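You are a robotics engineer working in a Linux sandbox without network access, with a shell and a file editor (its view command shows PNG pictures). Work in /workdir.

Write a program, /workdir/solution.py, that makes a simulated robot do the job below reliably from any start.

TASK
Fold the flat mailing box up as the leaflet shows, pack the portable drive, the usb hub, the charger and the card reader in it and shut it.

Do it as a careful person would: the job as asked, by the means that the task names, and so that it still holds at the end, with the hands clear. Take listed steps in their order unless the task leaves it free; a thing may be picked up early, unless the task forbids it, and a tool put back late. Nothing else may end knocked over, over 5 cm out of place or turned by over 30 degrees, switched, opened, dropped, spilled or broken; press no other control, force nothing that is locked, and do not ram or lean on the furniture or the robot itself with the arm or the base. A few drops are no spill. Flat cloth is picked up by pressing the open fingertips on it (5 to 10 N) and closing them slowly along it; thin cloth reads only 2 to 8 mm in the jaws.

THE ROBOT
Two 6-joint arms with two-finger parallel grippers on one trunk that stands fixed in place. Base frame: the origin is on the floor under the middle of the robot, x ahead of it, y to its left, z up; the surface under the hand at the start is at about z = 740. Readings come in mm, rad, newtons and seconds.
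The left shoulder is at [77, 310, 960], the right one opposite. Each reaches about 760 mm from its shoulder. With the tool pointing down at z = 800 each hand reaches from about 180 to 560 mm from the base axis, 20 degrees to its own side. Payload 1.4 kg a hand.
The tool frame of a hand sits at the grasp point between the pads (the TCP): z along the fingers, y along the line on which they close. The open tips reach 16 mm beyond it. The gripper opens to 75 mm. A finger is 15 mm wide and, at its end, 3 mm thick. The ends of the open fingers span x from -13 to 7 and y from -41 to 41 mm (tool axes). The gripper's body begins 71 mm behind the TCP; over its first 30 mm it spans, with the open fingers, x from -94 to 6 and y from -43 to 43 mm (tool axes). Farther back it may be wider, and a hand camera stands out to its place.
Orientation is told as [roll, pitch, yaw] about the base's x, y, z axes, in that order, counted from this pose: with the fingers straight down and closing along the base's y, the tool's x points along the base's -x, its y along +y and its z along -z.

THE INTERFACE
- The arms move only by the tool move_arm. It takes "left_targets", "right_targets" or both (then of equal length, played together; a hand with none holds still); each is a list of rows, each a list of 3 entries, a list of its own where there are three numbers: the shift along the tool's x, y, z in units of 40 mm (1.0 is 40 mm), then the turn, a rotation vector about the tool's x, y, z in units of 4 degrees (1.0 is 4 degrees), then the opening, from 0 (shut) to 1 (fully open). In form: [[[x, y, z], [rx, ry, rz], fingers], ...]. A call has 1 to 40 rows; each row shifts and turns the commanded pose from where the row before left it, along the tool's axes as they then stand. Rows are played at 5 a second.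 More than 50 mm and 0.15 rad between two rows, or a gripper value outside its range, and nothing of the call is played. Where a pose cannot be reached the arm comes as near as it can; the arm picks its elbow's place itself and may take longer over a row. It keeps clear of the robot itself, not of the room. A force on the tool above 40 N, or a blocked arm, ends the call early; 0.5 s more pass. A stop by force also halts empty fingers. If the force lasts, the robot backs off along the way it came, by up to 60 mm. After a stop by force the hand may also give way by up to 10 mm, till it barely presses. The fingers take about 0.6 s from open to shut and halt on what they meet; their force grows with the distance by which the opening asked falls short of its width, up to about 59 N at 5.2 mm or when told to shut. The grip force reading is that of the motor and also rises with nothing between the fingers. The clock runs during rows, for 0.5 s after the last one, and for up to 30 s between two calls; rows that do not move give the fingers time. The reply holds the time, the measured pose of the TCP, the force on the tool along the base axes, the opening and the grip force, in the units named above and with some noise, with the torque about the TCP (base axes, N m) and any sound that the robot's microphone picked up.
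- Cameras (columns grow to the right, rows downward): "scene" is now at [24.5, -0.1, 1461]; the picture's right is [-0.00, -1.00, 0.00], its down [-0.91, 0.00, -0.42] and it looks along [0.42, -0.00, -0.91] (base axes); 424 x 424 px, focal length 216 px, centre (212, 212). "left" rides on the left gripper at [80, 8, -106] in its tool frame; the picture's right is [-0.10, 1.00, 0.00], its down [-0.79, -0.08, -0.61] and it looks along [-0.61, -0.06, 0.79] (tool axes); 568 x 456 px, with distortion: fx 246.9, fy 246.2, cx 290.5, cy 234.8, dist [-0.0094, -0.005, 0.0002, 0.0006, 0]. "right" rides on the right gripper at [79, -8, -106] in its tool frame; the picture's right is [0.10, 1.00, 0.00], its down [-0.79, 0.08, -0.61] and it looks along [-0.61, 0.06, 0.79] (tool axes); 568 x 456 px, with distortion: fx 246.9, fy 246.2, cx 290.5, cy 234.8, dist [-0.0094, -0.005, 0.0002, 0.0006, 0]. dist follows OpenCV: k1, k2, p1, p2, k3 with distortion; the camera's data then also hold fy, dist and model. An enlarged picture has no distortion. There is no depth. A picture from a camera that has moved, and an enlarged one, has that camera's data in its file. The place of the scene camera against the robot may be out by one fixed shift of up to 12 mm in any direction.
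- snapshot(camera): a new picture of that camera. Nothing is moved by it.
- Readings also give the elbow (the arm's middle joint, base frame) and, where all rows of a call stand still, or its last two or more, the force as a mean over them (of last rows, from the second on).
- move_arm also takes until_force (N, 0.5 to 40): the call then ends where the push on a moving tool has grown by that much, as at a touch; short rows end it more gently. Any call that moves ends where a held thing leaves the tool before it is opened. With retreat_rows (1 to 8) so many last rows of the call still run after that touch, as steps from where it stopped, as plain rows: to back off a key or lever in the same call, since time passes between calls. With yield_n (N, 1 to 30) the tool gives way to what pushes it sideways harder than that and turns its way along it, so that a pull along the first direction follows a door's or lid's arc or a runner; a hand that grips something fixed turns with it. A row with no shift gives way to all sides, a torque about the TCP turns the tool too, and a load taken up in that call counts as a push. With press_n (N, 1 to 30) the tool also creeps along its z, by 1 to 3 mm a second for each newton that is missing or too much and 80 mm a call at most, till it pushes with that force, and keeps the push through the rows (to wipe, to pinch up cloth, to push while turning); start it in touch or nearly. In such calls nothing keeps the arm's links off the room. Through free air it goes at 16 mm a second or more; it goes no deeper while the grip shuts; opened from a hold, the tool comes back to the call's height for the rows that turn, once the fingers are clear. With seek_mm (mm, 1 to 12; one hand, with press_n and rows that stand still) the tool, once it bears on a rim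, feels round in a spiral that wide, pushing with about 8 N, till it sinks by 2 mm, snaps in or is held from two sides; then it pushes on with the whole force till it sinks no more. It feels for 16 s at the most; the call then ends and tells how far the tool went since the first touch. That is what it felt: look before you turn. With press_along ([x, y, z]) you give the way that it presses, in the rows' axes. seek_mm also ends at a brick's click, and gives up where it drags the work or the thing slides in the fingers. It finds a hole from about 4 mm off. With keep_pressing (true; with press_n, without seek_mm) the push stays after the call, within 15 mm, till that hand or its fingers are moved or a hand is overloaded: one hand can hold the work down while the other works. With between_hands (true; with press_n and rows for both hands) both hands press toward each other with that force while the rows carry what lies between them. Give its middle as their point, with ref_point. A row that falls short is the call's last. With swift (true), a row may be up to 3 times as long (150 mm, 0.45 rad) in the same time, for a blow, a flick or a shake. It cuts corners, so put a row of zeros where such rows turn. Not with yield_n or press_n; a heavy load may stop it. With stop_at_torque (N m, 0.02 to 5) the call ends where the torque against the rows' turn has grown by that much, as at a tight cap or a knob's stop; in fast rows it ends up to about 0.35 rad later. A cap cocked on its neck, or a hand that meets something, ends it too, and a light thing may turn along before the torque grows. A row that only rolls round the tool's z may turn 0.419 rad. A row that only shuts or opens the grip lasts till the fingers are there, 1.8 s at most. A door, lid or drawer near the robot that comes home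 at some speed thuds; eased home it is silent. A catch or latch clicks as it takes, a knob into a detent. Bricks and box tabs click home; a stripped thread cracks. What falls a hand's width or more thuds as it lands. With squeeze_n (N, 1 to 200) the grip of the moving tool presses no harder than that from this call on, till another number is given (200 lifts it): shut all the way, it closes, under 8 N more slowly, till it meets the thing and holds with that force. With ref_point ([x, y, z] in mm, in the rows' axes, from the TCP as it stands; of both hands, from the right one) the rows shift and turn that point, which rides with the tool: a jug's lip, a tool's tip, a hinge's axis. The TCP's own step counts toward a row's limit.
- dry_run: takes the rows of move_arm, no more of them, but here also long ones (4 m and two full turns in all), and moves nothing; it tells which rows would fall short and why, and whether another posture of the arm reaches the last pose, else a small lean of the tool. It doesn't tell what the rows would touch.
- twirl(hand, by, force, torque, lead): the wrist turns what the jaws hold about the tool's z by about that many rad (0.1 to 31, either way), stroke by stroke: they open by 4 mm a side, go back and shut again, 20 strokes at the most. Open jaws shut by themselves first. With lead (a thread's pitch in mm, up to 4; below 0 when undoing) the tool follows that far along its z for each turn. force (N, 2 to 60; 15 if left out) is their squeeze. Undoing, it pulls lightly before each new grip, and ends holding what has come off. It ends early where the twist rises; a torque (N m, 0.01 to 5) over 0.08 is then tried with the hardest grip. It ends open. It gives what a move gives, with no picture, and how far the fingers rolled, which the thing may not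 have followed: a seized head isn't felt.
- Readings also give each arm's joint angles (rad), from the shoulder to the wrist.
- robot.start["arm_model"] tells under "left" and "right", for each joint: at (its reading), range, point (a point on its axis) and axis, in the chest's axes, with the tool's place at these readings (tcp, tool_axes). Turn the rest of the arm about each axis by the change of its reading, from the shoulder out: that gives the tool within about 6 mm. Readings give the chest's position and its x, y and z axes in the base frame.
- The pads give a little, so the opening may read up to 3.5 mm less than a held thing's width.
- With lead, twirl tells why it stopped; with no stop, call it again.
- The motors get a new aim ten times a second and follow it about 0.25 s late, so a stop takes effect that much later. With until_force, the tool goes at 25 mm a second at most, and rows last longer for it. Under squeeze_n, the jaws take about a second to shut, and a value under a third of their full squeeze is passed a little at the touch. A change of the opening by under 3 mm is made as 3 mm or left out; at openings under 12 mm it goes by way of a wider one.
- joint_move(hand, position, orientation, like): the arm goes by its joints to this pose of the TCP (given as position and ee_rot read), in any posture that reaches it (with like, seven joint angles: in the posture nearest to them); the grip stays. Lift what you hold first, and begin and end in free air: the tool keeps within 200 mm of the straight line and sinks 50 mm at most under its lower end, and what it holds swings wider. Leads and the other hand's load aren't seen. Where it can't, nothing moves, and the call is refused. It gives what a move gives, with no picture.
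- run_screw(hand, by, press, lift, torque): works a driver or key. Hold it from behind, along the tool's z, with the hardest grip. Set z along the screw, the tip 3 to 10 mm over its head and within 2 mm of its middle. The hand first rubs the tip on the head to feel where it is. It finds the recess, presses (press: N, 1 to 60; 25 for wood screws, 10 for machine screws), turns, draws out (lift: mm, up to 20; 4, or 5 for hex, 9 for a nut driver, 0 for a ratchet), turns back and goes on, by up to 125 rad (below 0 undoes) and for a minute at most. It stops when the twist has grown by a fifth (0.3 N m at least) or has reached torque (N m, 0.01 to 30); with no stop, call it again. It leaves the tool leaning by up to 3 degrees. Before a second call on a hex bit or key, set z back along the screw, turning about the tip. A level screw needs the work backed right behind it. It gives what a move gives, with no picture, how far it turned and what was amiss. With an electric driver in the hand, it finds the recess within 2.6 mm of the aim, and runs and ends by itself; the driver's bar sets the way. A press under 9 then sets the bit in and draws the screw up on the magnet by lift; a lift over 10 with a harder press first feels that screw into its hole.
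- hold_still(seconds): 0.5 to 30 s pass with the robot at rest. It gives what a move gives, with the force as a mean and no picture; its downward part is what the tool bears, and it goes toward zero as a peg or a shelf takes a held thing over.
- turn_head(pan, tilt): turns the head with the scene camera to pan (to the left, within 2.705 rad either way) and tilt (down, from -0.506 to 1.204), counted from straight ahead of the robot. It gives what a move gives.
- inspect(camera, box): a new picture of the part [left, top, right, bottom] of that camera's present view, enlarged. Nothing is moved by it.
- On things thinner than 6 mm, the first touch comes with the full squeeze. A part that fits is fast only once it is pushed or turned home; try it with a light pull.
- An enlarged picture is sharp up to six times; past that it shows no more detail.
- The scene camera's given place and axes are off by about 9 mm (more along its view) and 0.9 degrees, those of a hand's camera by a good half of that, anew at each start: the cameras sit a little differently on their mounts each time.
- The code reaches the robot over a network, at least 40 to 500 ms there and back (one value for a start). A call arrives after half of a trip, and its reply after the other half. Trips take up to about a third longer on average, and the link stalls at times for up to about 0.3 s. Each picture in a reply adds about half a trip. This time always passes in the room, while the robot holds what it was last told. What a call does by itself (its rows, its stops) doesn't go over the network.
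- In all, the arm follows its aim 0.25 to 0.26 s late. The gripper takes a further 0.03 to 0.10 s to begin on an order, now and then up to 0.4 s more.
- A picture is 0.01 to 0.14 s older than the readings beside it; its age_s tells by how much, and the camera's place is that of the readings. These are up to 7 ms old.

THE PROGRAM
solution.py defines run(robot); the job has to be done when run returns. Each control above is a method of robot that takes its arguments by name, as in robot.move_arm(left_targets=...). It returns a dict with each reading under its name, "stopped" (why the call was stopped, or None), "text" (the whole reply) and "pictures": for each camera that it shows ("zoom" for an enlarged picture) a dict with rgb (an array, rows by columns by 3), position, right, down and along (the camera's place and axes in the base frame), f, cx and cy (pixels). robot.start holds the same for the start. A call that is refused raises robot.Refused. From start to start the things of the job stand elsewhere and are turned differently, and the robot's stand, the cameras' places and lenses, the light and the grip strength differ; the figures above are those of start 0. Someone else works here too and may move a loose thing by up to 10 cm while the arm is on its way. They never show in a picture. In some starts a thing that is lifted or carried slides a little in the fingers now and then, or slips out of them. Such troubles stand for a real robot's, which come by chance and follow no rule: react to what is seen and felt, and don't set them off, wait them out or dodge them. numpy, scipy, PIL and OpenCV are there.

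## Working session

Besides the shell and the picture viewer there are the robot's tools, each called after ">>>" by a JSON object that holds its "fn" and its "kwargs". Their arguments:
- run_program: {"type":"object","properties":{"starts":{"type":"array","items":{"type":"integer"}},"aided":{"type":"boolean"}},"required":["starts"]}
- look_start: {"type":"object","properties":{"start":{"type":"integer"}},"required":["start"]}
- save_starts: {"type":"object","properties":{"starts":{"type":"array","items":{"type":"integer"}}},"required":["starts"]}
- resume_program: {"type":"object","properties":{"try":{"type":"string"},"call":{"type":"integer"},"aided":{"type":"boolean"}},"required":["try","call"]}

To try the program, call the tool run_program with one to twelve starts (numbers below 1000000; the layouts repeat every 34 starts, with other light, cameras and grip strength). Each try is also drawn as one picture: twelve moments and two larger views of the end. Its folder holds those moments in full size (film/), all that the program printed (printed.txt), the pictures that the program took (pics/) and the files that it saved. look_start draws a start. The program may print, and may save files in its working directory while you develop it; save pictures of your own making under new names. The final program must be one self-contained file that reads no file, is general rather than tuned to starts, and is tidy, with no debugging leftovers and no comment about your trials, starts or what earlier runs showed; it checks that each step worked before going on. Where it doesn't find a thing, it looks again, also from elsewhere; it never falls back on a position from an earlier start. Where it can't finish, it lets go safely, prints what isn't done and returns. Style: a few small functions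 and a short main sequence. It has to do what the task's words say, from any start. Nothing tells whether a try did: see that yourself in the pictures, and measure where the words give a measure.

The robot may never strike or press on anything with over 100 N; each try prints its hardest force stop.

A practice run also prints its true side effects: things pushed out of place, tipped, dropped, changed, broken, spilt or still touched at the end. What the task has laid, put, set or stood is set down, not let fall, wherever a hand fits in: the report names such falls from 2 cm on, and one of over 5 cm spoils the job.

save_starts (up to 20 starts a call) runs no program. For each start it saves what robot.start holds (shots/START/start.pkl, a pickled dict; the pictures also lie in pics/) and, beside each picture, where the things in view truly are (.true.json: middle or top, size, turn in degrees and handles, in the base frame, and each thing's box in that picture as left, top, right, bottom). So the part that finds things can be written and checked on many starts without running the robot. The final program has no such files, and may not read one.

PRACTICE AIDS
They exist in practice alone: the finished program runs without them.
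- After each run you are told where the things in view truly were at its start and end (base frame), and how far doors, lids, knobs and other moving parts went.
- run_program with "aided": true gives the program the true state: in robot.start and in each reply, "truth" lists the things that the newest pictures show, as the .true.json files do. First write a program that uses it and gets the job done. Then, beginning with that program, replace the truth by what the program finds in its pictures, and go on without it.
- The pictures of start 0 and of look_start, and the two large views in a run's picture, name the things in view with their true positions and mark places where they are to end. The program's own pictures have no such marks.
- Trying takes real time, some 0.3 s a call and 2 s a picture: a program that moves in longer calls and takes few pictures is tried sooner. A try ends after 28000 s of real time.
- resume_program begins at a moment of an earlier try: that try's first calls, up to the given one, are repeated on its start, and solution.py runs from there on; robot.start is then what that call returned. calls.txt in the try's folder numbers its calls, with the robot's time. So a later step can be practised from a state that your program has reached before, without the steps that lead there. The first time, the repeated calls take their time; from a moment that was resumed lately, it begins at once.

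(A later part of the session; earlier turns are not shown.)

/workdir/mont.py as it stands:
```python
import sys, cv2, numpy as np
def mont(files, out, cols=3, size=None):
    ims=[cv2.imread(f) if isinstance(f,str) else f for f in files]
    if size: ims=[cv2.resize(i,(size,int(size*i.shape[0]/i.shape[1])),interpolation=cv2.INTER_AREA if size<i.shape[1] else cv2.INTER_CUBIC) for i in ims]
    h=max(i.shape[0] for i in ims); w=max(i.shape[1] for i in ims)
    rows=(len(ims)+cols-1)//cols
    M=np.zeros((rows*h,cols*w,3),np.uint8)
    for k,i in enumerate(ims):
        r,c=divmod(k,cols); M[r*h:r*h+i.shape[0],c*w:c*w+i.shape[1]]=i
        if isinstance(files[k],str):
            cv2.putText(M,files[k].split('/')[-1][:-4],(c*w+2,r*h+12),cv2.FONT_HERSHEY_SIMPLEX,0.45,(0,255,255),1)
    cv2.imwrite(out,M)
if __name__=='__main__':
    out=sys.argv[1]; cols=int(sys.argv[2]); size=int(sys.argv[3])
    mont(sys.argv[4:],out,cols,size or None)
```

View /workdir/tmp/a.png

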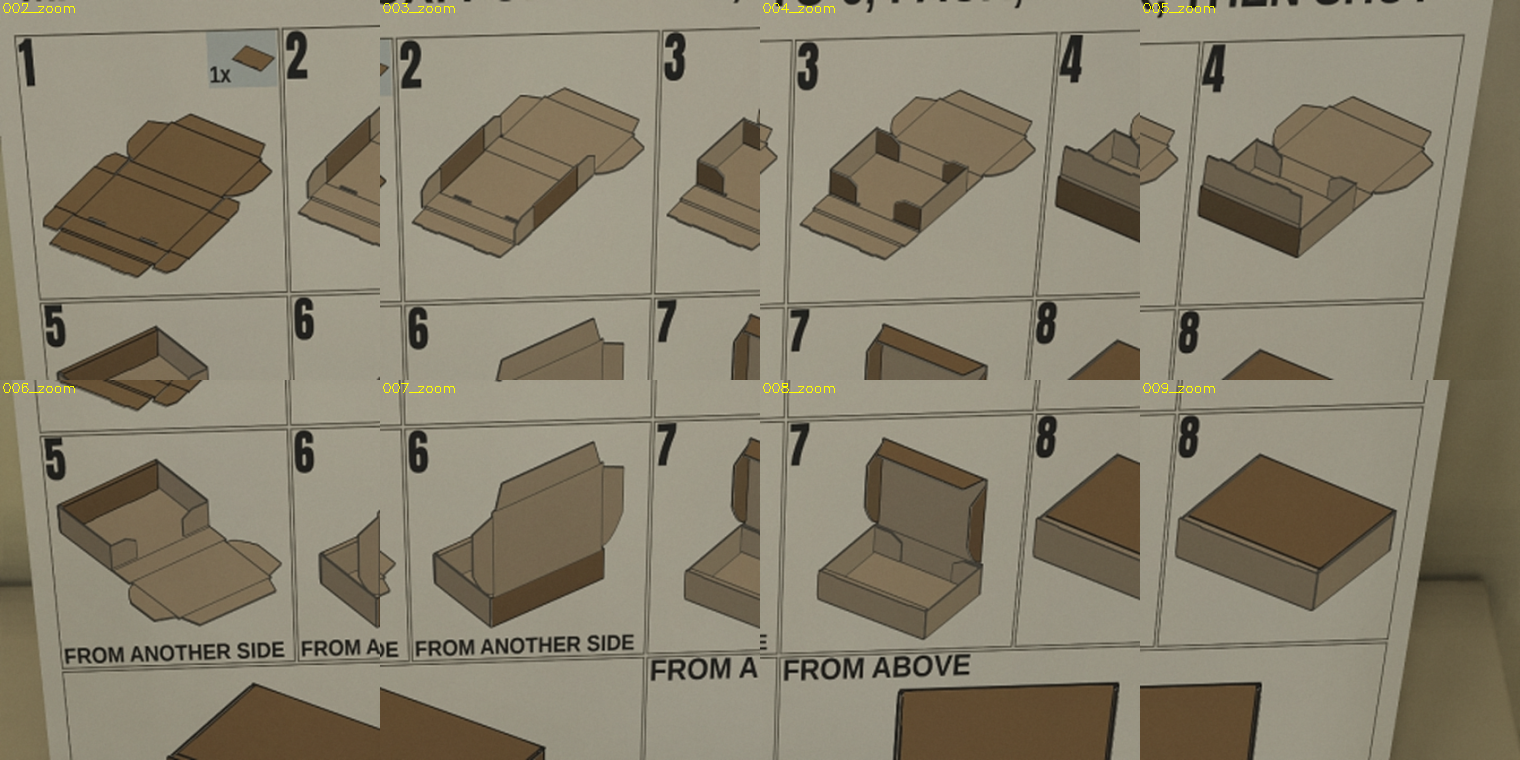

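```bash
cd /workdir && python3 - <<'EOF'
import json,glob
for s in range(20):
    T={}
    for c in ('scene','left','right'):
        d=json.load(open(f'shots/{s}/pics/000_{c}.true.json'))
        if s==0 and c=='scene': print(type(d), (d if isinstance(d,dict) else d[0]).keys() if not isinstance(d,list) else d[0])
        L=d if isinstance(d,list) else d.get('things',d)
        for t in L: T[t['name']]=t
    o=f'{s}: '
    for n in ('flat mailing box','portable drive','usb hub','charger','card reader'):
        t=T.get(n)
        o+= f"{n[-6:]} {[int(x) for x in t['centre']]} {[int(x) for x in t['size']]} {int(t['yaw'])} | " if t else f'{n} - | '
    print(o)
EOF
python3 mont.py tmp/a.png 4 400 $(for s in 1 2 3 4 5 6 7 8 9 10 11 12; do echo shots/$s/pics/000_scene.png; done)
```

```text
<class 'dict'> dict_keys(['time_s', 'things'])
0: ng box [350, -32, 741] [203, 143, 3] -90 |  drive [295, 263, 748] [54, 84, 17] -107 | sb hub [529, 177, 749] [32, 86, 18] -27 | harger [278, -281, 750] [40, 52, 20] 28 | reader [498, -258, 748] [40, 66, 16] -143 | 
1: ng box [379, 31, 741] [203, 143, 3] -93 |  drive [301, 248, 748] [54, 84, 17] 171 | sb hub [391, 274, 749] [32, 86, 18] -171 | harger [383, -193, 750] [40, 52, 20] -93 | reader [550, -190, 748] [40, 66, 16] 34 | 
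2: ng box [443, -112, 741] [203, 143, 3] -82 |  drive [369, 210, 748] [54, 84, 17] 43 | sb hub [612, 113, 749] [32, 86, 18] 172 | harger [606, -281, 750] [40, 52, 20] -168 | reader [329, -325, 748] [40, 66, 16] 160 | 
3: ng box [348, 3, 741] [203, 143, 3] -66 |  drive [285, 271, 748] [54, 84, 17] -176 | sb hub [583, 273, 749] [32, 86, 18] -127 | harger [342, -235, 750] [40, 52, 20] 131 | reader [574, -212, 748] [40, 66, 16] 97 | 
4: ng box [389, -38, 741] [203, 143, 3] -102 |  drive [432, 165, 748] [54, 84, 17] 45 | sb hub [597, 131, 749] [32, 86, 18] 141 | harger [307, -280, 750] [40, 52, 20] 111 | reader [395, -334, 748] [40, 66, 16] -144 | 
5: ng box [388, -51, 741] [203, 143, 3] -98 |  drive [416, 201, 748] [54, 84, 17] -176 | sb hub [665, 155, 749] [32, 86, 18] -63 | harger [440, -249, 750] [40, 52, 20] 108 | reader [304, -256, 748] [40, 66, 16] 10 | 
6: ng box [384, -73, 741] [203, 143, 3] -76 |  drive [390, 150, 748] [54, 84, 17] -113 | sb hub [615, 173, 749] [32, 86, 18] -95 | harger [485, -332, 750] [40, 52, 20] -81 | reader [593, -279, 748] [40, 66, 16] -33 | 
7: ng box [451, -150, 741] [203, 143, 3] -85 |  drive [338, 90, 748] [54, 84, 17] 36 | sb hub [635, 104, 749] [32, 86, 18] 156 | harger [346, -340, 750] [40, 52, 20] 169 | reader [501, -372, 748] [40, 66, 16] -123 | 
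8: ng box [381, -24, 741] [203, 143, 3] -83 |  drive [389, 167, 748] [54, 84, 17] 90 | sb hub [576, 190, 749] [32, 86, 18] 101 | harger [422, -274, 750] [40, 52, 20] 136 | reader [549, -229, 748] [40, 66, 16] -3 | 
9: ng box [419, 22, 741] [203, 143, 3] -120 |  drive [367, 247, 748] [54, 84, 17] -98 | sb hub [573, 193, 749] [32, 86, 18] -77 | harger [293, -268, 750] [40, 52, 20] -20 | reader [467, -271, 748] [40, 66, 16] -17 | 
10: ng box [342, -123, 741] [203, 143, 3] -63 |  drive [321, 105, 748] [54, 84, 17] 22 | sb hub [197, 65, 749] [32, 86, 18] -1 | harger [240, -370, 750] [40, 52, 20] -116 | reader [490, -347, 748] [40, 66, 16] 153 | 
11: ng box [454, 2, 741] [203, 143, 3] -116 |  drive [349, 231, 748] [54, 84, 17] 13 | sb hub [572, 215, 749] [32, 86, 18] 73 | harger [327, -245, 750] [40, 52, 20] -93 | reader [476, -279, 748] [40, 66, 16] -88 | 
12: ng box [356, -35, 741] [203, 143, 3] -65 |  drive [334, 253, 748] [54, 84, 17] 165 | sb hub [273, 155, 749] [32, 86, 18] -81 | harger [300, -246, 750] [40, 52, 20] 71 | reader [609, -214, 748] [40, 66, 16] -174 | 
13: ng box [476, -56, 741] [203, 143, 3] -113 |  drive [370, 134, 748] [54, 84, 17] 114 | sb hub [629, 132, 749] [32, 86, 18] -132 | harger [471, -308, 750] [40, 52, 20] -42 | reader [605, -327, 748] [40, 66, 16] 110 | 
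14: ng box [426, -61, 741] [203, 143, 3] -104 |  drive [348, 201, 748] [54, 84, 17] -127 | sb hub [674, 106, 749] [32, 86, 18] -175 | harger [433, -282, 750] [40, 52, 20] -6 | reader [714, -245, 748] [40, 66, 16] 114 | 
15: ng box [317, 21, 741] [203, 143, 3] -103 |  drive [298, 230, 748] [54, 84, 17] 75 | sb hub [450, 219, 749] [32, 86, 18] 99 | harger [370, -261, 750] [40, 52, 20] 59 | reader [460, -225, 748] [40, 66, 16] 5 | 
16: ng box [451, -26, 741] [203, 143, 3] -64 |  drive [436, 188, 748] [54, 84, 17] -2 | sb hub [301, 152, 749] [32, 86, 18] 114 | harger [313, -242, 750] [40, 52, 20] -119 | reader [446, -269, 748] [40, 66, 16] 57 | 
17: ng box [449, 10, 741] [203, 143, 3] -86 |  drive [434, 242, 748] [54, 84, 17] -88 | sb hub [649, 206, 749] [32, 86, 18] 96 | harger [385, -172, 750] [40, 52, 20] 3 | reader [557, -185, 748] [40, 66, 16] -113 | 
18: ng box [451, 35, 741] [203, 143, 3] -70 |  drive [352, 307, 748] [54, 84, 17] -76 | sb hub [566, 262, 749] [32, 86, 18] -69 | harger [339, -225, 750] [40, 52, 20] -158 | reader [517, -178, 748] [40, 66, 16] 165 | 
19: ng box [327, -24, 741] [203, 143, 3] -90 |  drive [318, 226, 748] [54, 84, 17] -85 | sb hub [558, 197, 749] [32, 86, 18] 109 | harger [281, -231, 750] [40, 52, 20] -24 | reader [452, -226, 748] [40, 66, 16] 157 | 
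```

View /workdir/tmp/a.png

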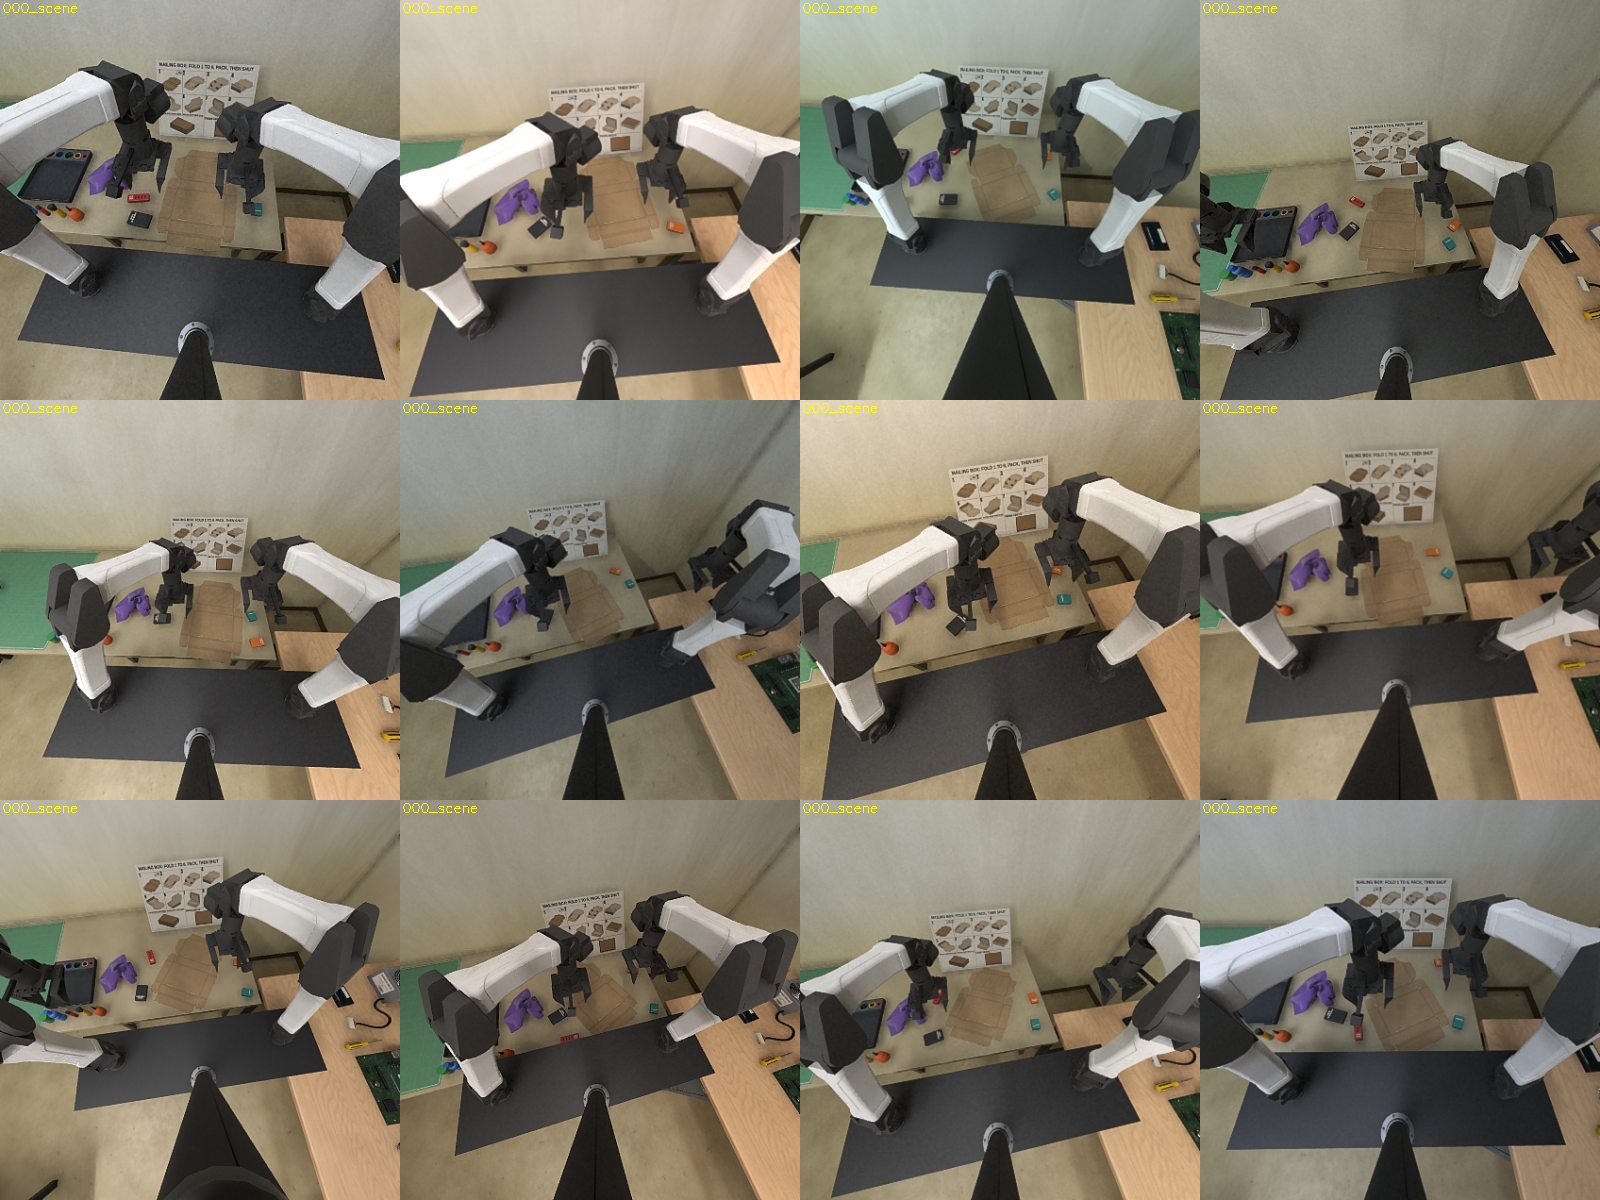

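```bash
cd /workdir && cat > solution.py <<'EOF'
import numpy as np, pickle, cv2, os, time, sys
from scipy.spatial.transform import Rotation as Rot
R0=np.diag([-1.,1,-1])
def pose(r,h):
    return np.array(r[h+'_position']), Rot.from_euler('xyz',r[h+'_ee_rot']).as_matrix()@R0
def run(robot):
    print(os.getcwd(), os.path.exists('/workdir/mont.py'))
    t0=time.time()
    r = robot.move_arm(right_targets=[[[0,-1,0],[0,0,0],1]]*5)
    for i in range(3):
        r = robot.move_arm(right_targets=[[[0,0,0],[0,0,0],1]]*2)
        print(r['t'],r['right_position'],r['right_ee_rot'],time.time()-t0)
    for i in range(6):
        r = robot.move_arm(right_targets=[[[0,0,0.025],[0,0,0],1]])
        print(r['t'],r['right_position'],r['right_ee_rot'],r['right_wrist_force'])
    for i in range(6):
        r = robot.move_arm(right_targets=[[[0,0,-0.025],[0,0,0],1]])
        print(r['t'],r['right_position'],r['right_ee_rot'],r['right_wrist_force'])
    d=robot.dry_run(right_targets=[[[-15,0,0],[0,0,0],1]])
    print(d)
    d=robot.dry_run(right_targets=[[[-1,0,0],[0,0,0],1]])
    print(d)
    print(time.time()-t0)
    for box in ([165,135,235,205],[215,135,285,205],[165,190,235,260],[215,190,285,260]):
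        r = robot.inspect(camera='scene', box=box)
    print(time.time()-t0)
    r=robot.hold_still(seconds=20)
    print(time.time()-t0)
    r = robot.move_arm(right_targets=[[[0,1,0.1],[0,0,0],1]]*7)
    print(time.time()-t0)
    r=robot.snapshot(camera='right')
    print(r.keys())
    r=robot.inspect(camera='right',box=[190,130,400,300])
    print({k:v for k,v in r['pictures']['zoom'].items() if k!='rgb'}, r['pictures']['zoom']['rgb'].shape)
    r = robot.move_arm(right_targets=[[[0,0,0],[0,0,0],0]]*1)
    print(r['t'],r['right_opening'])
    r=robot.snapshot(camera='right')
    r=robot.inspect(camera='right',box=[190,130,400,300])
    print(time.time()-t0)
EOF
```

```text
(no output)
```

>>> {"fn": "run_program", "kwargs": {"starts": [0]}}

```text
start 0: the program ran to its end; ended at 43 s after 29 calls; force stops 0; side effects: none; picture: runs/004_start0/film.png
truly, at the start (base frame, mm): flat mailing box middle [350.0, -32.0, 741.0], turned -90.0 degrees; portable drive middle [295.0, 263.0, 748.0], turned -107.0 degrees; flat mailing box inside top [352.0, -32.0, 743.0], turned -90.0 degrees; usb hub middle [529.0, 177.0, 749.0], turned -27.0 degrees; charger middle [278.0, -281.0, 750.0], turned 28.0 degrees; card reader middle [498.0, -258.0, 748.0], turned -143.0 degrees; key brush middle [245.0, 445.0, 781.0], turned -90.0 degrees; lens pen middle [245.0, 505.0, 773.0], turned -90.0 degrees; flat mailing box right side middle [350.0, -156.0, 741.0], turned to 0.0 degrees (shut 90.0, open 0.0); flat mailing box right front ear middle [253.0, -156.0, 741.0], turned to -0.0 degrees (shut 90.0, open 0.0); air bulb middle [245.0, 385.0, 784.0], turned -90.0 degrees; flat mailing box front wall middle [256.0, -32.0, 741.0], turned to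 -0.0 degrees (shut 90.0, open 0.0); flat mailing box wall top middle [230.0, -32.0, 741.0], turned to -0.0 degrees (shut 90.0, open 0.0); flat mailing box inner wall middle [205.0, -32.0, 741.0], turned to 0.0 degrees (shut 90.0, open 0.0); flat mailing box right back ear middle [444.0, -156.0, 741.0], turned to 0.0 degrees (shut 90.0, open 0.0); flat mailing box back wall middle [445.0, -32.0, 741.0], turned to -0.0 degrees (shut 90.0, open 0.0)
truly, at the end (base frame, mm): flat mailing box middle [350.0, -32.0, 741.0], turned -90.0 degrees; portable drive middle [295.0, 263.0, 748.0], turned -107.0 degrees; flat mailing box inside top [352.0, -32.0, 743.0], turned -90.0 degrees; usb hub middle [529.0, 177.0, 749.0], turned -27.0 degrees; charger middle [278.0, -281.0, 750.0], turned 28.0 degrees; card reader middle [498.0, -258.0, 748.0], turned -143.0 degrees; flat mailing box front wall middle [256.0, -32.0, 741.0], turned to -0.0 degrees (shut 90.0, open 0.0); key brush middle [245.0, 445.0, 781.0], turned -90.0 degrees; flat mailing box wall top middle [230.0, -32.0, 741.0], turned to -0.0 degrees (shut 90.0, open 0.0); flat mailing box inner wall middle [205.0, -32.0, 741.0], turned to 0.0 degrees (shut 90.0, open 0.0); lens pen middle [245.0, 505.0, 773.0], turned -90.0 degrees; flat mailing box right side middle [350.0, -156.0, 741.0], turned to 0.0 degrees (shut 90.0, open 0.0); flat mailing box right front ear middle [253.0, -156.0, 741.0], turned to -0.0 degrees (shut 90.0, open 0.0); air bulb middle [245.0, 385.0, 784.0], turned -90.0 degrees; flat mailing box back wall middle [445.0, -32.0, 741.0], turned to -0.0 degrees (shut 90.0, open 0.0); flat mailing box left side middle [351.0, 92.0, 741.0], turned to 0.0 degrees (shut 90.0, open 0.0)
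truly, parts that move: flat mailing box right side turns from 90 (shut) to 0 (open) degrees: 0 at the start, 0 to 0 on the way, 0 at the end; flat mailing box right front ear turns from 90 (shut) to 0 (open) degrees: -0 at the start, -0 to -0 on the way, -0 at the end; flat mailing box front wall turns from 90 (shut) to 0 (open) degrees: -0 at the start, -0 to -0 on the way, -0 at the end; flat mailing box wall top turns from 90 (shut) to 0 (open) degrees: -0 at the start, -0 to -0 on the way, -0 at the end; flat mailing box inner wall turns from 90 (shut) to 0 (open) degrees: 0 at the start, 0 to 0 on the way, 0 at the end; flat mailing box right back ear turns from 90 (shut) to 0 (open) degrees: 0 at the start, 0 to 0 on the way, 0 at the end; flat mailing box back wall turns from 90 (shut) to 0 (open) degrees: -0 at the start, -0 to -0 on the way, -0 at the end; flat mailing box right lid wing turns from 90 (shut) to 0 (open) degrees: 0 at the start, 0 to 0 on the way, 0 at the end
/workdir/runs/004_start0 True
2.8 [305.9, -329.7, 986.9] [0.002, 0.007, -0.003] 2.5075271129608154
3.9 [305.9, -329.7, 986.9] [0.002, 0.007, -0.003] 3.497849941253662
5.0 [305.9, -329.7, 986.9] [0.002, 0.007, -0.003] 4.4545862674713135
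5.9 [306.0, -329.8, 986.8] [0.002, 0.007, -0.002] [0.2, 0.4, 0.2]
6.8 [306.3, -329.9, 986.7] [0.002, 0.005, -0.004] [1.2, 0.8, 0.8]
7.7 [306.7, -330.0, 986.5] [0.002, 0.003, -0.004] [1.2, -0.1, -0.2]
8.6 [307.0, -329.5, 985.2] [0.002, 0.002, -0.002] [1.1, -0.4, 1.0]
9.5 [307.0, -330.2, 985.1] [0.002, 0.002, -0.002] [0.1, -0.6, 0.3]
10.4 [307.1, -330.1, 984.7] [0.002, 0.002, -0.002] [1.7, 1.0, 0.4]
11.3 [307.1, -330.1, 984.7] [0.002, 0.002, -0.002] [0.6, 0.2, -0.2]
12.3 [307.0, -329.7, 984.7] [0.002, 0.002, -0.002] [1.1, 0.2, 0.1]
13.2 [306.9, -329.2, 984.7] [0.002, 0.004, 0.0] [0.3, 0.1, -0.3]
14.1 [306.1, -330.1, 984.7] [0.002, 0.005, -0.002] [-1.2, -0.1, -0.5]
15.0 [306.1, -330.1, 984.7] [0.002, 0.005, -0.002] [0.2, -0.6, -0.3]
15.9 [305.8, -329.6, 986.0] [0.002, 0.007, 0.0] [0.5, 0.4, -0.5]
{'stopped': None, 'text': 'right hand would fall short: row 1 (row 1: joint 4 at its end (1 is at the shoulder); short by 471.0 mm and 0.0 rad; no clear posture reaches the last pose from here)', 'right hand would fall short': 'row 1 (row 1: joint 4 at its end (1 is at the shoulder); short by 471.0 mm and 0.0 rad; no clear posture reaches the last pose from here)', 'pictures': {}}
{'stopped': None, 'text': 'every row is in reach', 'every row is in reach': '', 'pictures': {}}
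16.110896110534668
19.23805069923401
33.21771502494812
35.29610562324524
dict_keys(['stopped', 'text', 'taken', 'pictures'])
{'position': array([ 226.4,  -58.1, 1070.5]), 'right': array([-0.1032,  0.9947,  0.0117]), 'down': array([0.7835, 0.074 , 0.6169]), 'along': array([ 0.6127,  0.0727, -0.7869]), 'f': 653.4, 'cx': 272.1, 'cy': 279.4, 'age_s': 0.088} (453, 568, 3)
42.4 0.0
40.63638949394226
```

```bash
cd /workdir; ls runs/*/pics | tail -20
```

```text
000_right.json
000_right.png
000_scene.json
000_scene.png
021_zoom.json
021_zoom.png
023_zoom.json
023_zoom.png
024_zoom.json
024_zoom.png
025_zoom.json
025_zoom.png
029_right.json
029_right.png
030_zoom.json
030_zoom.png
032_right.json
032_right.png
033_zoom.json
033_zoom.png
```

```bash
cd /workdir; P=runs/004_start0/pics; python3 mont.py tmp/a.png 2 0 $P/021_zoom.png $P/023_zoom.png $P/024_zoom.png $P/025_zoom.png;  python3 mont.py tmp/b.png 2 0 $P/029_right.png $P/030_zoom.png $P/032_right.png $P/033_zoom.png
```

```text
(no output)
```

View /workdir/tmp/a.png

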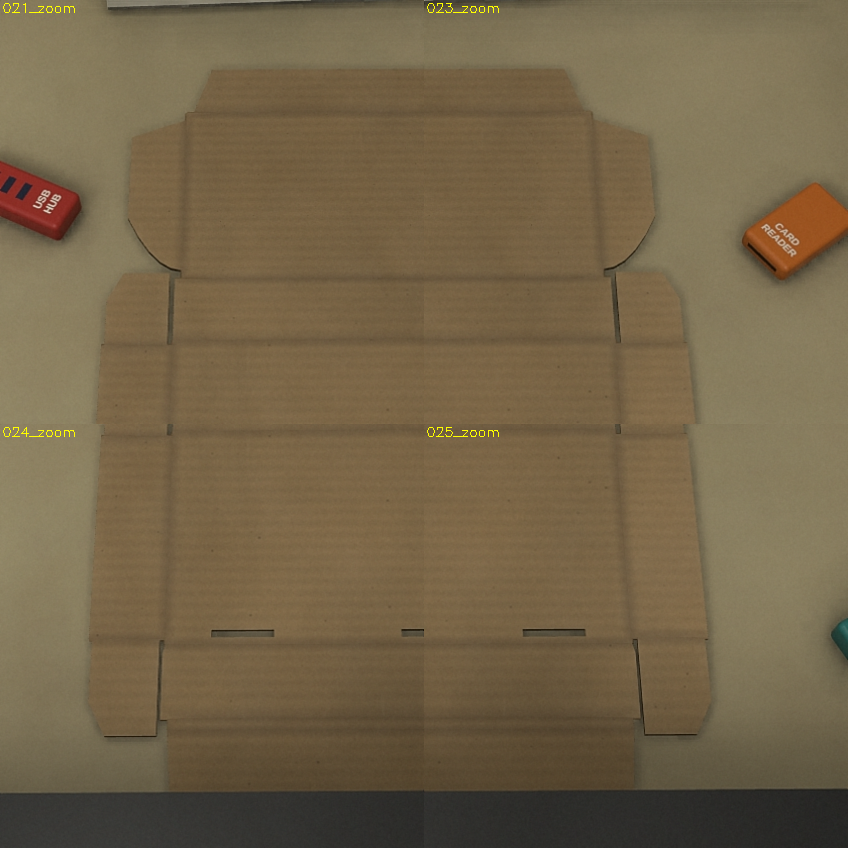

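View /workdir/tmp/b.png

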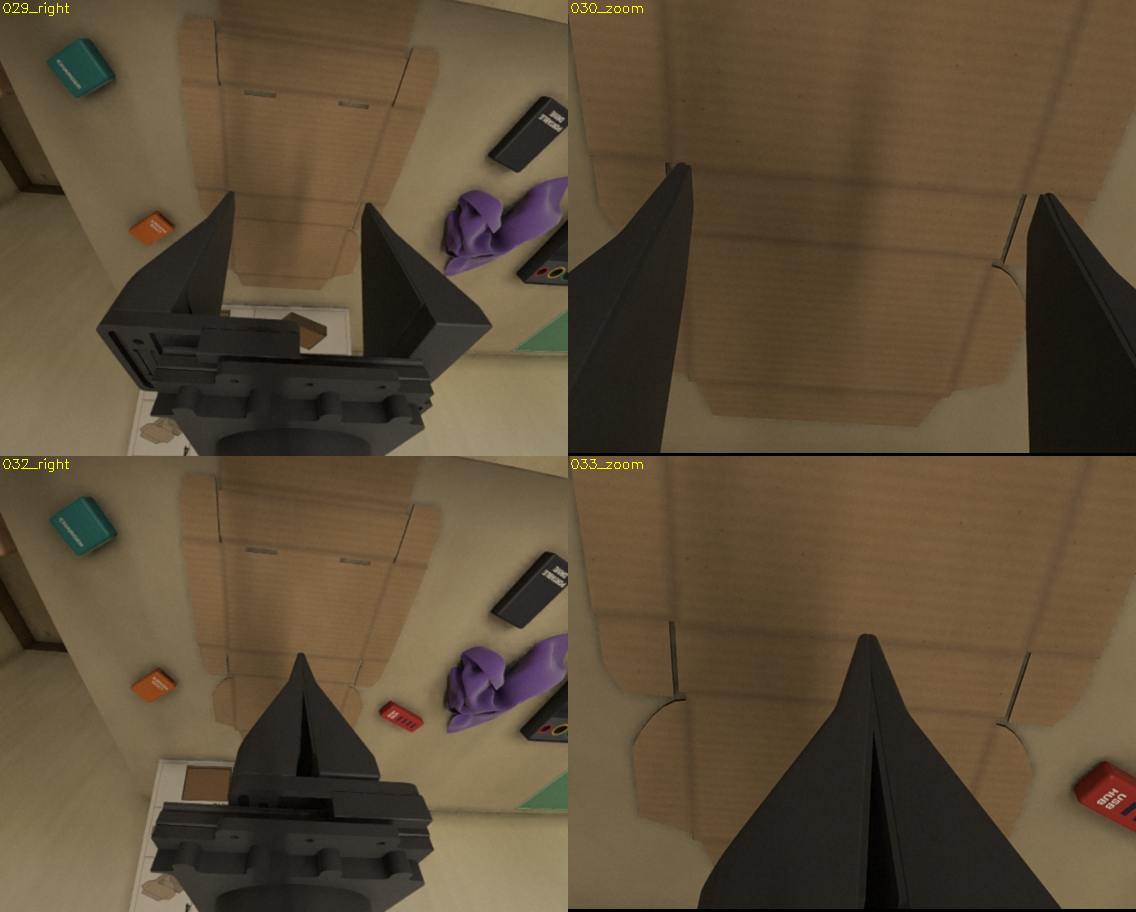

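```bash
cd /workdir; cat > dev.py <<'EOF'
import json, cv2, numpy as np
def loadpic(path):
    d=json.load(open(path.replace('.png','.json')))
    d['rgb']=cv2.imread(path)[...,::-1].copy()
    for k in ('position','right','down','along'): d[k]=np.array(d[k],float)
    return d
def project(p,X):
    X=np.asarray(X,float); d=X-p['position']
    z=d@p['along']; x=d@p['right']/z; y=d@p['down']/z
    if 'dist' in p:
        k1,k2,p1,p2,k3=p['dist']; r2=x*x+y*y; s=1+k1*r2+k2*r2*r2+k3*r2**3
        x,y=x*s+2*p1*x*y+p2*(r2+2*x*x), y*s+p1*(r2+2*y*y)+2*p2*x*y
    return np.stack([p['cx']+p['f']*x,p['cy']+p.get('fy',p['f'])*y],-1)
def rectify(p,c,yaw,urange,vrange,s,z=742):
    u=np.arange(urange[1],urange[0],-1/s); v=np.arange(vrange[1],vrange[0],-1/s)
    V,U=np.meshgrid(v,u)
    X=np.stack([c[0]+U*np.cos(yaw)-V*np.sin(yaw),c[1]+U*np.sin(yaw)+V*np.cos(yaw),0*U+z],-1)
    q=(project(p,X)-0.5).astype(np.float32)
    im=cv2.remap(p['rgb'],q[...,0],q[...,1],cv2.INTER_CUBIC)
    h,w=p['rgb'].shape[:2]
    ok=(q[...,0]>1)&(q[...,0]<w-2)&(q[...,1]>1)&(q[...,1]<h-2)
    return im,ok
EOF
python3 - <<'EOF'
from dev import *
acc=0;n=0
for k in (21,23,24,25):
    p=loadpic(f'runs/004_start0/pics/0{k}_zoom.png')
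    im,ok=rectify(p,(350,-32),0,(-190,320),(-170,170),3)
    acc=acc+im*ok[...,None].astype(float); n=n+ok
im=(acc/np.maximum(n,1)[...,None]*1.5).clip(0,255).astype(np.uint8)[...,::-1].copy()
for u in range(-180,320,20):
    y=int((320-u)*3); cv2.line(im,(0,y),(15,y),(0,255,255),1); cv2.putText(im,str(u),(16,y+4),0,0.4,(0,255,255),1)
for v in range(-160,170,20):
    x=int((170-v)*3); cv2.line(im,(x,0),(x,15),(0,255,255),1); cv2.putText(im,str(v),(x-10,28),0,0.4,(0,255,255),1)
cv2.imwrite('tmp/a.png',im)
EOF
python3 - <<'EOF'
import json
T={}
import glob
for s in range(20):
    for c in ('scene','left','right'):
        d=json.load(open(f'/workdir/shots/{s}/pics/000_{c}.true.json'))['things']
        b=[t for t in d if t['name']=='flat mailing box']
        if not b: continue
        b=b[0]
        import numpy as np
        a=np.radians(b['yaw']+90); R=np.array([[np.cos(a),np.sin(a),0],[-np.sin(a),np.cos(a),0],[0,0,1]])
        for t in d:
            if 'pivot' in t:
                T.setdefault(t['name'],[]).append(np.r_[R@(np.array(t['pivot'])-b['centre']),R@(np.array(t['centre'])-b['centre']),R@(np.array(t.get('handles',[b['centre']])[0])-b['centre'])])
            if t['name'].endswith('inside'): T.setdefault(t['name'],[]).append(np.r_[R@(np.array(t['top'])-b['centre'])])
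for k,v in T.items(): print(k,len(v),np.round(np.mean(v,0),1))
EOF
```

```text
flat mailing box inside 60 [ 1.7 -0.   2. ]
flat mailing box right side 51 [ 2.000e-01 -1.017e+02  0.000e+00  1.000e-01 -1.243e+02  0.000e+00
  0.000e+00  0.000e+00  0.000e+00]
flat mailing box right front ear 57 [ -68.1 -124.8    0.   -96.7 -124.1    0.  -118.9 -119.9    0. ]
flat mailing box front wall 57 [-71.4  -0.1   0.  -94.2  -0.1   0.    0.    0.    0. ]
flat mailing box wall top 54 [-1.165e+02 -3.000e-01  0.000e+00 -1.200e+02 -1.000e-01  0.000e+00
  0.000e+00  0.000e+00  0.000e+00]
flat mailing box inner wall 45 [-1.233e+02 -1.000e-01  0.000e+00 -1.455e+02 -1.000e-01  0.000e+00
 -1.595e+02 -1.000e-01  0.000e+00]
flat mailing box right back ear 36 [  68.2 -124.9    0.    93.7 -124.     0.   112.9 -119.8    0. ]
flat mailing box back wall 54 [71.7 -0.1  0.  94.4 -0.1  0.1  0.   0.   0. ]
flat mailing box left front ear 51 [ -68.2  124.7    0.   -96.6  124.     0.  -118.8  114.6    0. ]
flat mailing box left side 48 [  0.2 101.5   0.    0.2 124.    0.    0.    0.    0. ]
flat mailing box right lid wing 15 [ 183.5  -97.     0.   186.1 -114.1    0.   196.2 -126.1    0. ]
flat mailing box left back ear 39 [6.840e+01 1.248e+02 0.000e+00 9.390e+01 1.238e+02 1.000e-01 1.129e+02
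 1.146e+02 1.000e-01]
flat mailing box left lid wing 15 [183.4  97.1   0.  186.2 114.1   0.  196.4 125.9   0. ]
```

View /workdir/tmp/a.png

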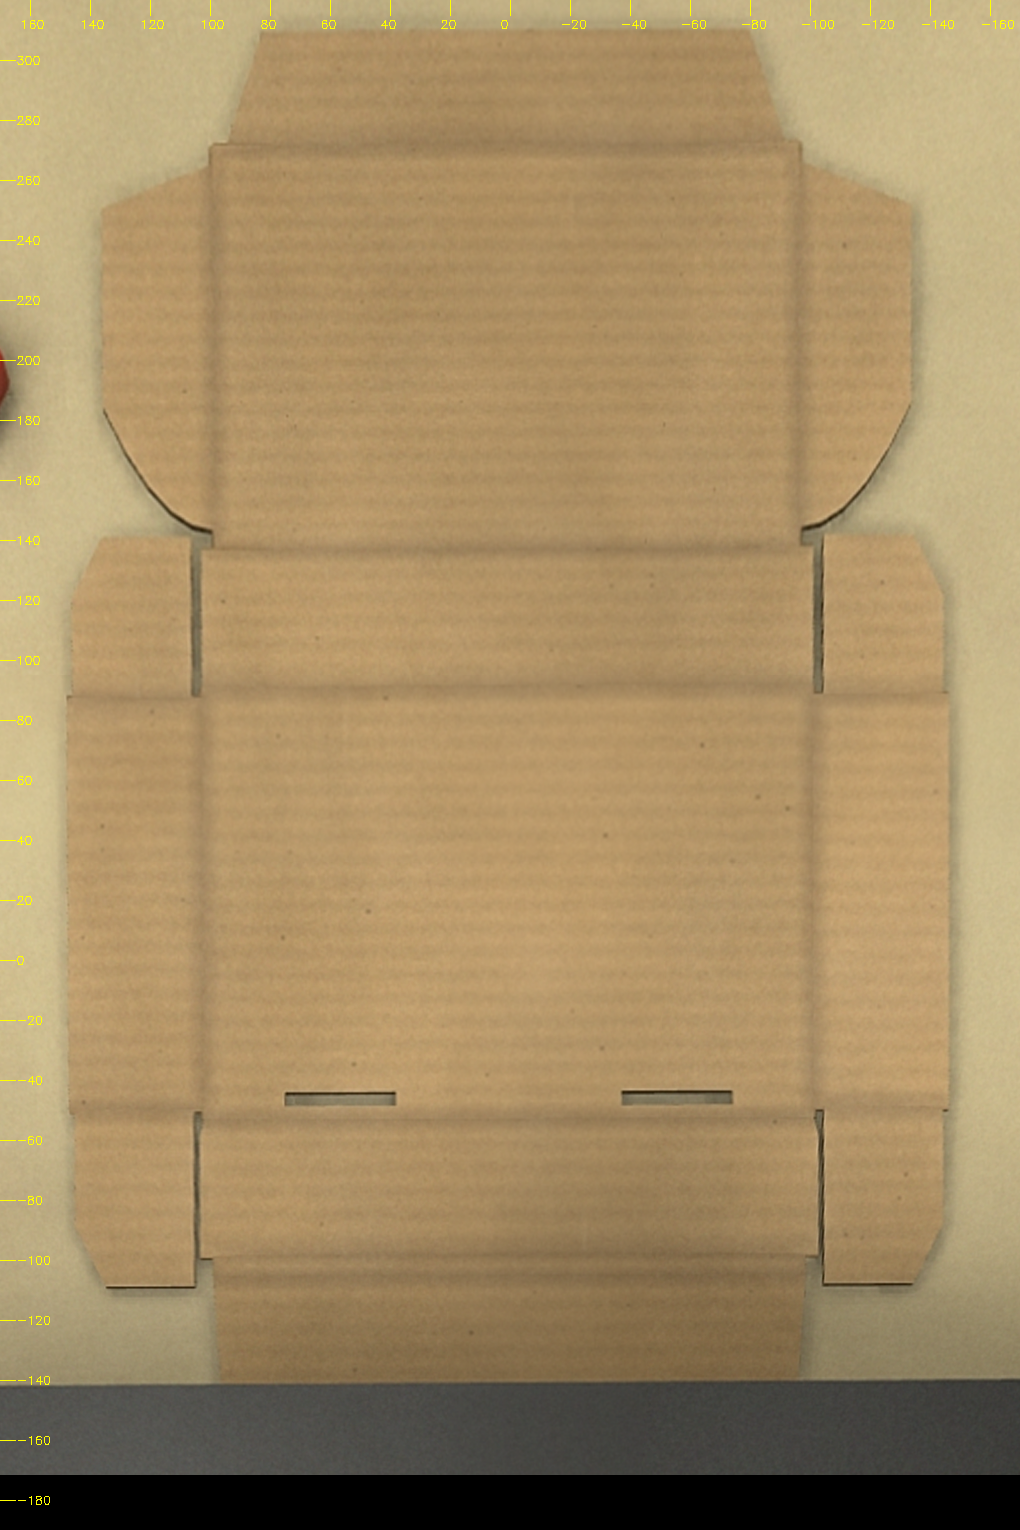

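```bash
cd /workdir; python3 - <<'EOF'
from dev import *
from mont import mont
ims=[]
for f in ['runs/004_start0/pics/029_right.png','shots/3/pics/000_scene.png','shots/6/pics/000_right.png','shots/8/pics/000_left.png','shots/12/pics/000_right.png','shots/15/pics/000_scene.png']:
    im=cv2.imread(f).astype(np.float32)+3
    im=cv2.GaussianBlur(im,(0,0),0.8)
    a=np.log(im[...,2]/im[...,1])-0.0*np.log(im[...,1]/im[...,0])
    ims.append(cv2.cvtColor((a*700+30).clip(0,255).astype(np.uint8),cv2.COLOR_GRAY2BGR))
mont(ims,'tmp/a.png',3)
EOF
```

```text
(no output)
```

View /workdir/tmp/a.png

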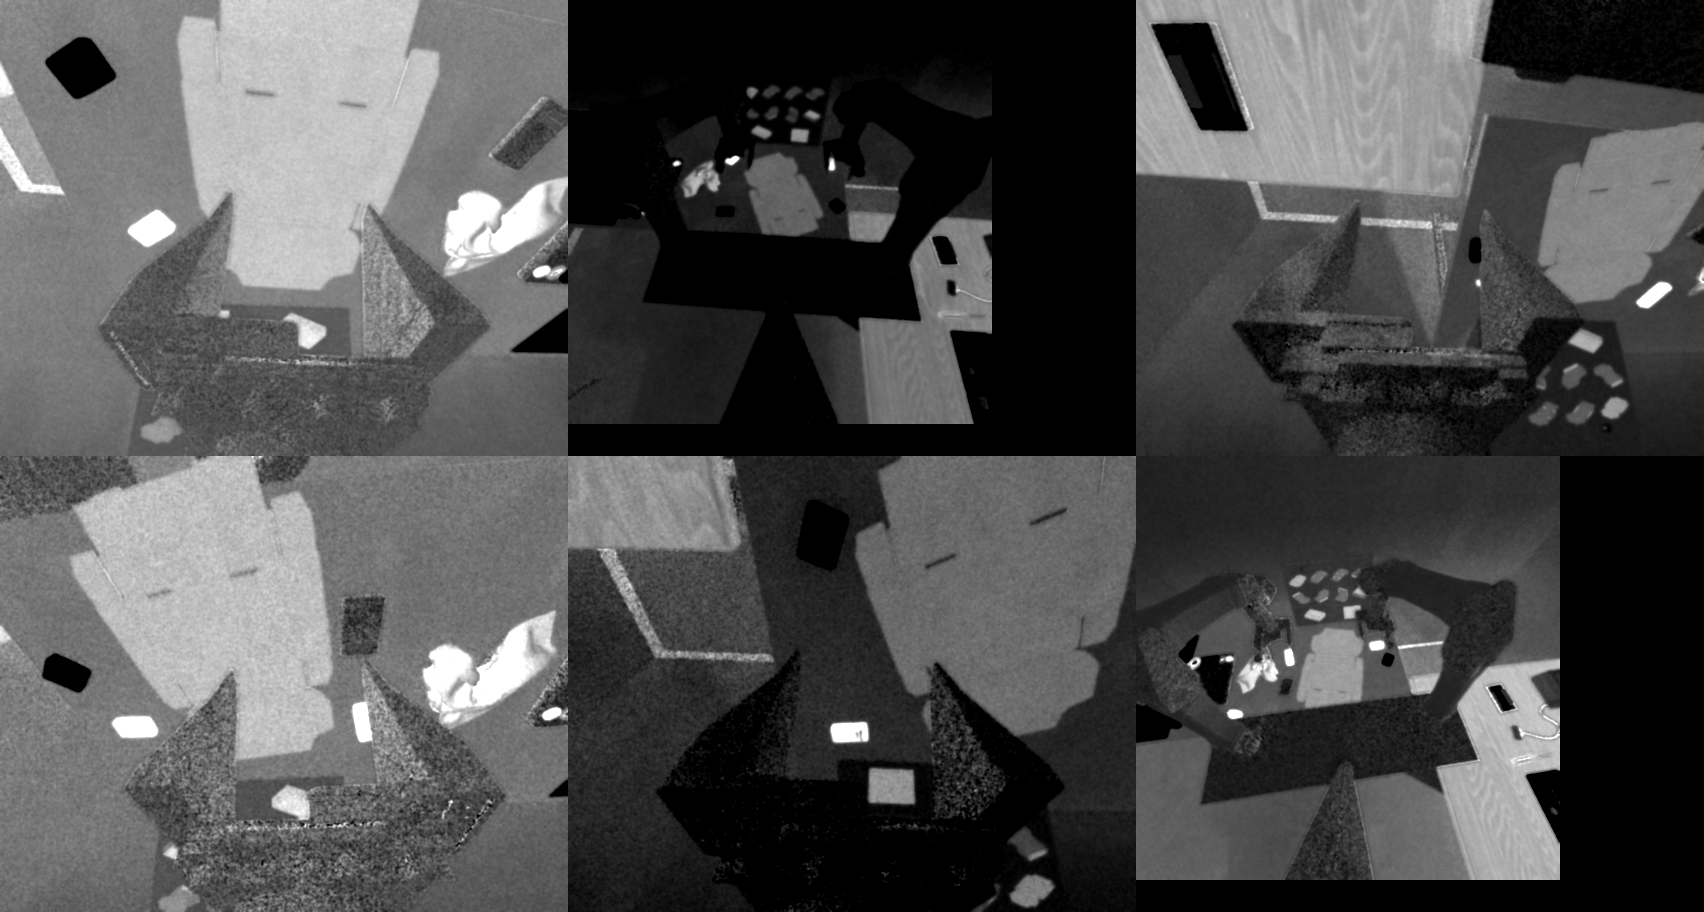

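```bash
cd /workdir; cat > lib.py <<'EOF'
import numpy as np, cv2, pickle
from scipy.spatial.transform import Rotation as Rot
R0=np.diag([-1.,1,-1])
np.set_printoptions(precision=1,suppress=True,linewidth=160)
def rotv(v): return Rot.from_rotvec(v).as_matrix()
def logr(R): return Rot.from_matrix(R).as_rotvec()
def Rx(d): return rotv([np.radians(d),0,0])
def Ry(d): return rotv([0,np.radians(d),0])
def Rz(d): return rotv([0,0,np.radians(d)])
def A(*x): return np.array(x,float)
def readpose(r,h):
    return np.array(r[h+'_position'],float), Rot.from_euler('xyz',r[h+'_ee_rot']).as_matrix()@R0
class Bot:
    def __init__(s,robot):
        s.robot=robot; s.r=robot.start; s.log=[]
        s.cmd={h:list(readpose(s.r,h))+[min(1,s.r[h+'_opening']/75)] for h in ('left','right')}
    def pose(s,h): return readpose(s.r,h)
    def rows(s,h,way):
        p,R,_=s.cmd[h]; out=[]
        for q,Q,g in way:
            out.append([(R.T@(q-p)/40).tolist(),(np.degrees(logr(R.T@Q))/4).tolist(),float(g)]); p,R=q,Q
        return out
    def play(s,ways,**kw):
        n=max(len(w) for w in ways.values())
        ways={h:list(w)+[w[-1]]*(n-len(w)) for h,w in ways.items()}
        for i in range(0,n,40):
            s.r=s.robot.move_arm(**{h+'_targets':s.rows(h,w[i:i+40]) for h,w in ways.items()},**kw)
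            for h,w in ways.items():
                s.cmd[h]=list(w[i:i+40][-1])
                if s.r['stopped']: s.cmd[h][:2]=s.pose(h)
            if s.r['stopped']: print('STOP',s.r['stopped']); break
        return s.r
    def line(s,h,p=None,R=None,g=None,step=35,turn=7.5,frm=None):
        p0,Q0,g0=frm or s.cmd[h]
        p=p0 if p is None else np.asarray(p,float); R=Q0 if R is None else R; g=g0 if g is None else g
        w=logr(Q0.T@R)
        n=max(1,int(np.ceil(max(np.linalg.norm(p-p0)/step,np.degrees(np.linalg.norm(w))/turn))))
        return [(p0+(p-p0)*k/n,Q0@rotv(w*k/n),g) for k in range(1,n+1)]
    def go(s,h,p=None,R=None,g=None,step=35,turn=7.5,**kw):
        return s.play({h:s.line(h,p,R,g,step,turn)},**kw)
    def snap(s,cam,tag=None,box=None):
        r=s.robot.inspect(camera=cam,box=box) if box else s.robot.snapshot(camera=cam)
        pic=r['pictures']['zoom' if box else cam]
        s.truth={t['name'].replace('flat mailing box ',''):t for t in r.get('truth',[])}
        s.log.append(dict(tag=tag,cam=cam,pic=pic,read={k:v for k,v in s.r.items() if k not in('pictures','text','truth')},truth=s.truth,cmd={h:list(v) for h,v in s.cmd.items()}))
        return pic
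    def save(s): pickle.dump(s.log,open('log.pkl','wb'))
    def show(s,h,tag=''):
        p,R=s.pose(h); print(tag,h[0],p,'cmd-p',s.cmd[h][0]-p,'dR',np.degrees(logr(s.cmd[h][1]@R.T)),'F',np.array(s.r[h+'_wrist_force']),'o',s.r[h+'_opening'])
EOF
cat > solution.py <<'EOF'
import sys; sys.path.insert(0,'/workdir')
from lib import *
def run(robot):
    b=Bot(robot)
    T={t['name']:t for t in robot.start['truth']}
    c=np.array(T['flat mailing box']['centre'])
    rng=np.random.default_rng(1)
    for h,sg in (('right',-1),('left',1)):
        o='left' if h=='right' else 'right'
        b.go(o,A(260,-sg*380,990),R0)
        b.go(h,A(c[0],c[1],950),R0)
        for k in range(14):
            p=A(max(300,c[0]+rng.uniform(-40,130)),c[1]+rng.uniform(-90,90),rng.uniform(830,930))
            R=Rz(rng.uniform(-60,60)-sg*30)@Ry(rng.uniform(-15,25))@Rx(rng.uniform(-25,25))@R0
            b.go(h,p,R); b.go(h)
            b.show(h)
            b.snap(h)
    b.save()
EOF
```

```text
(no output)
```

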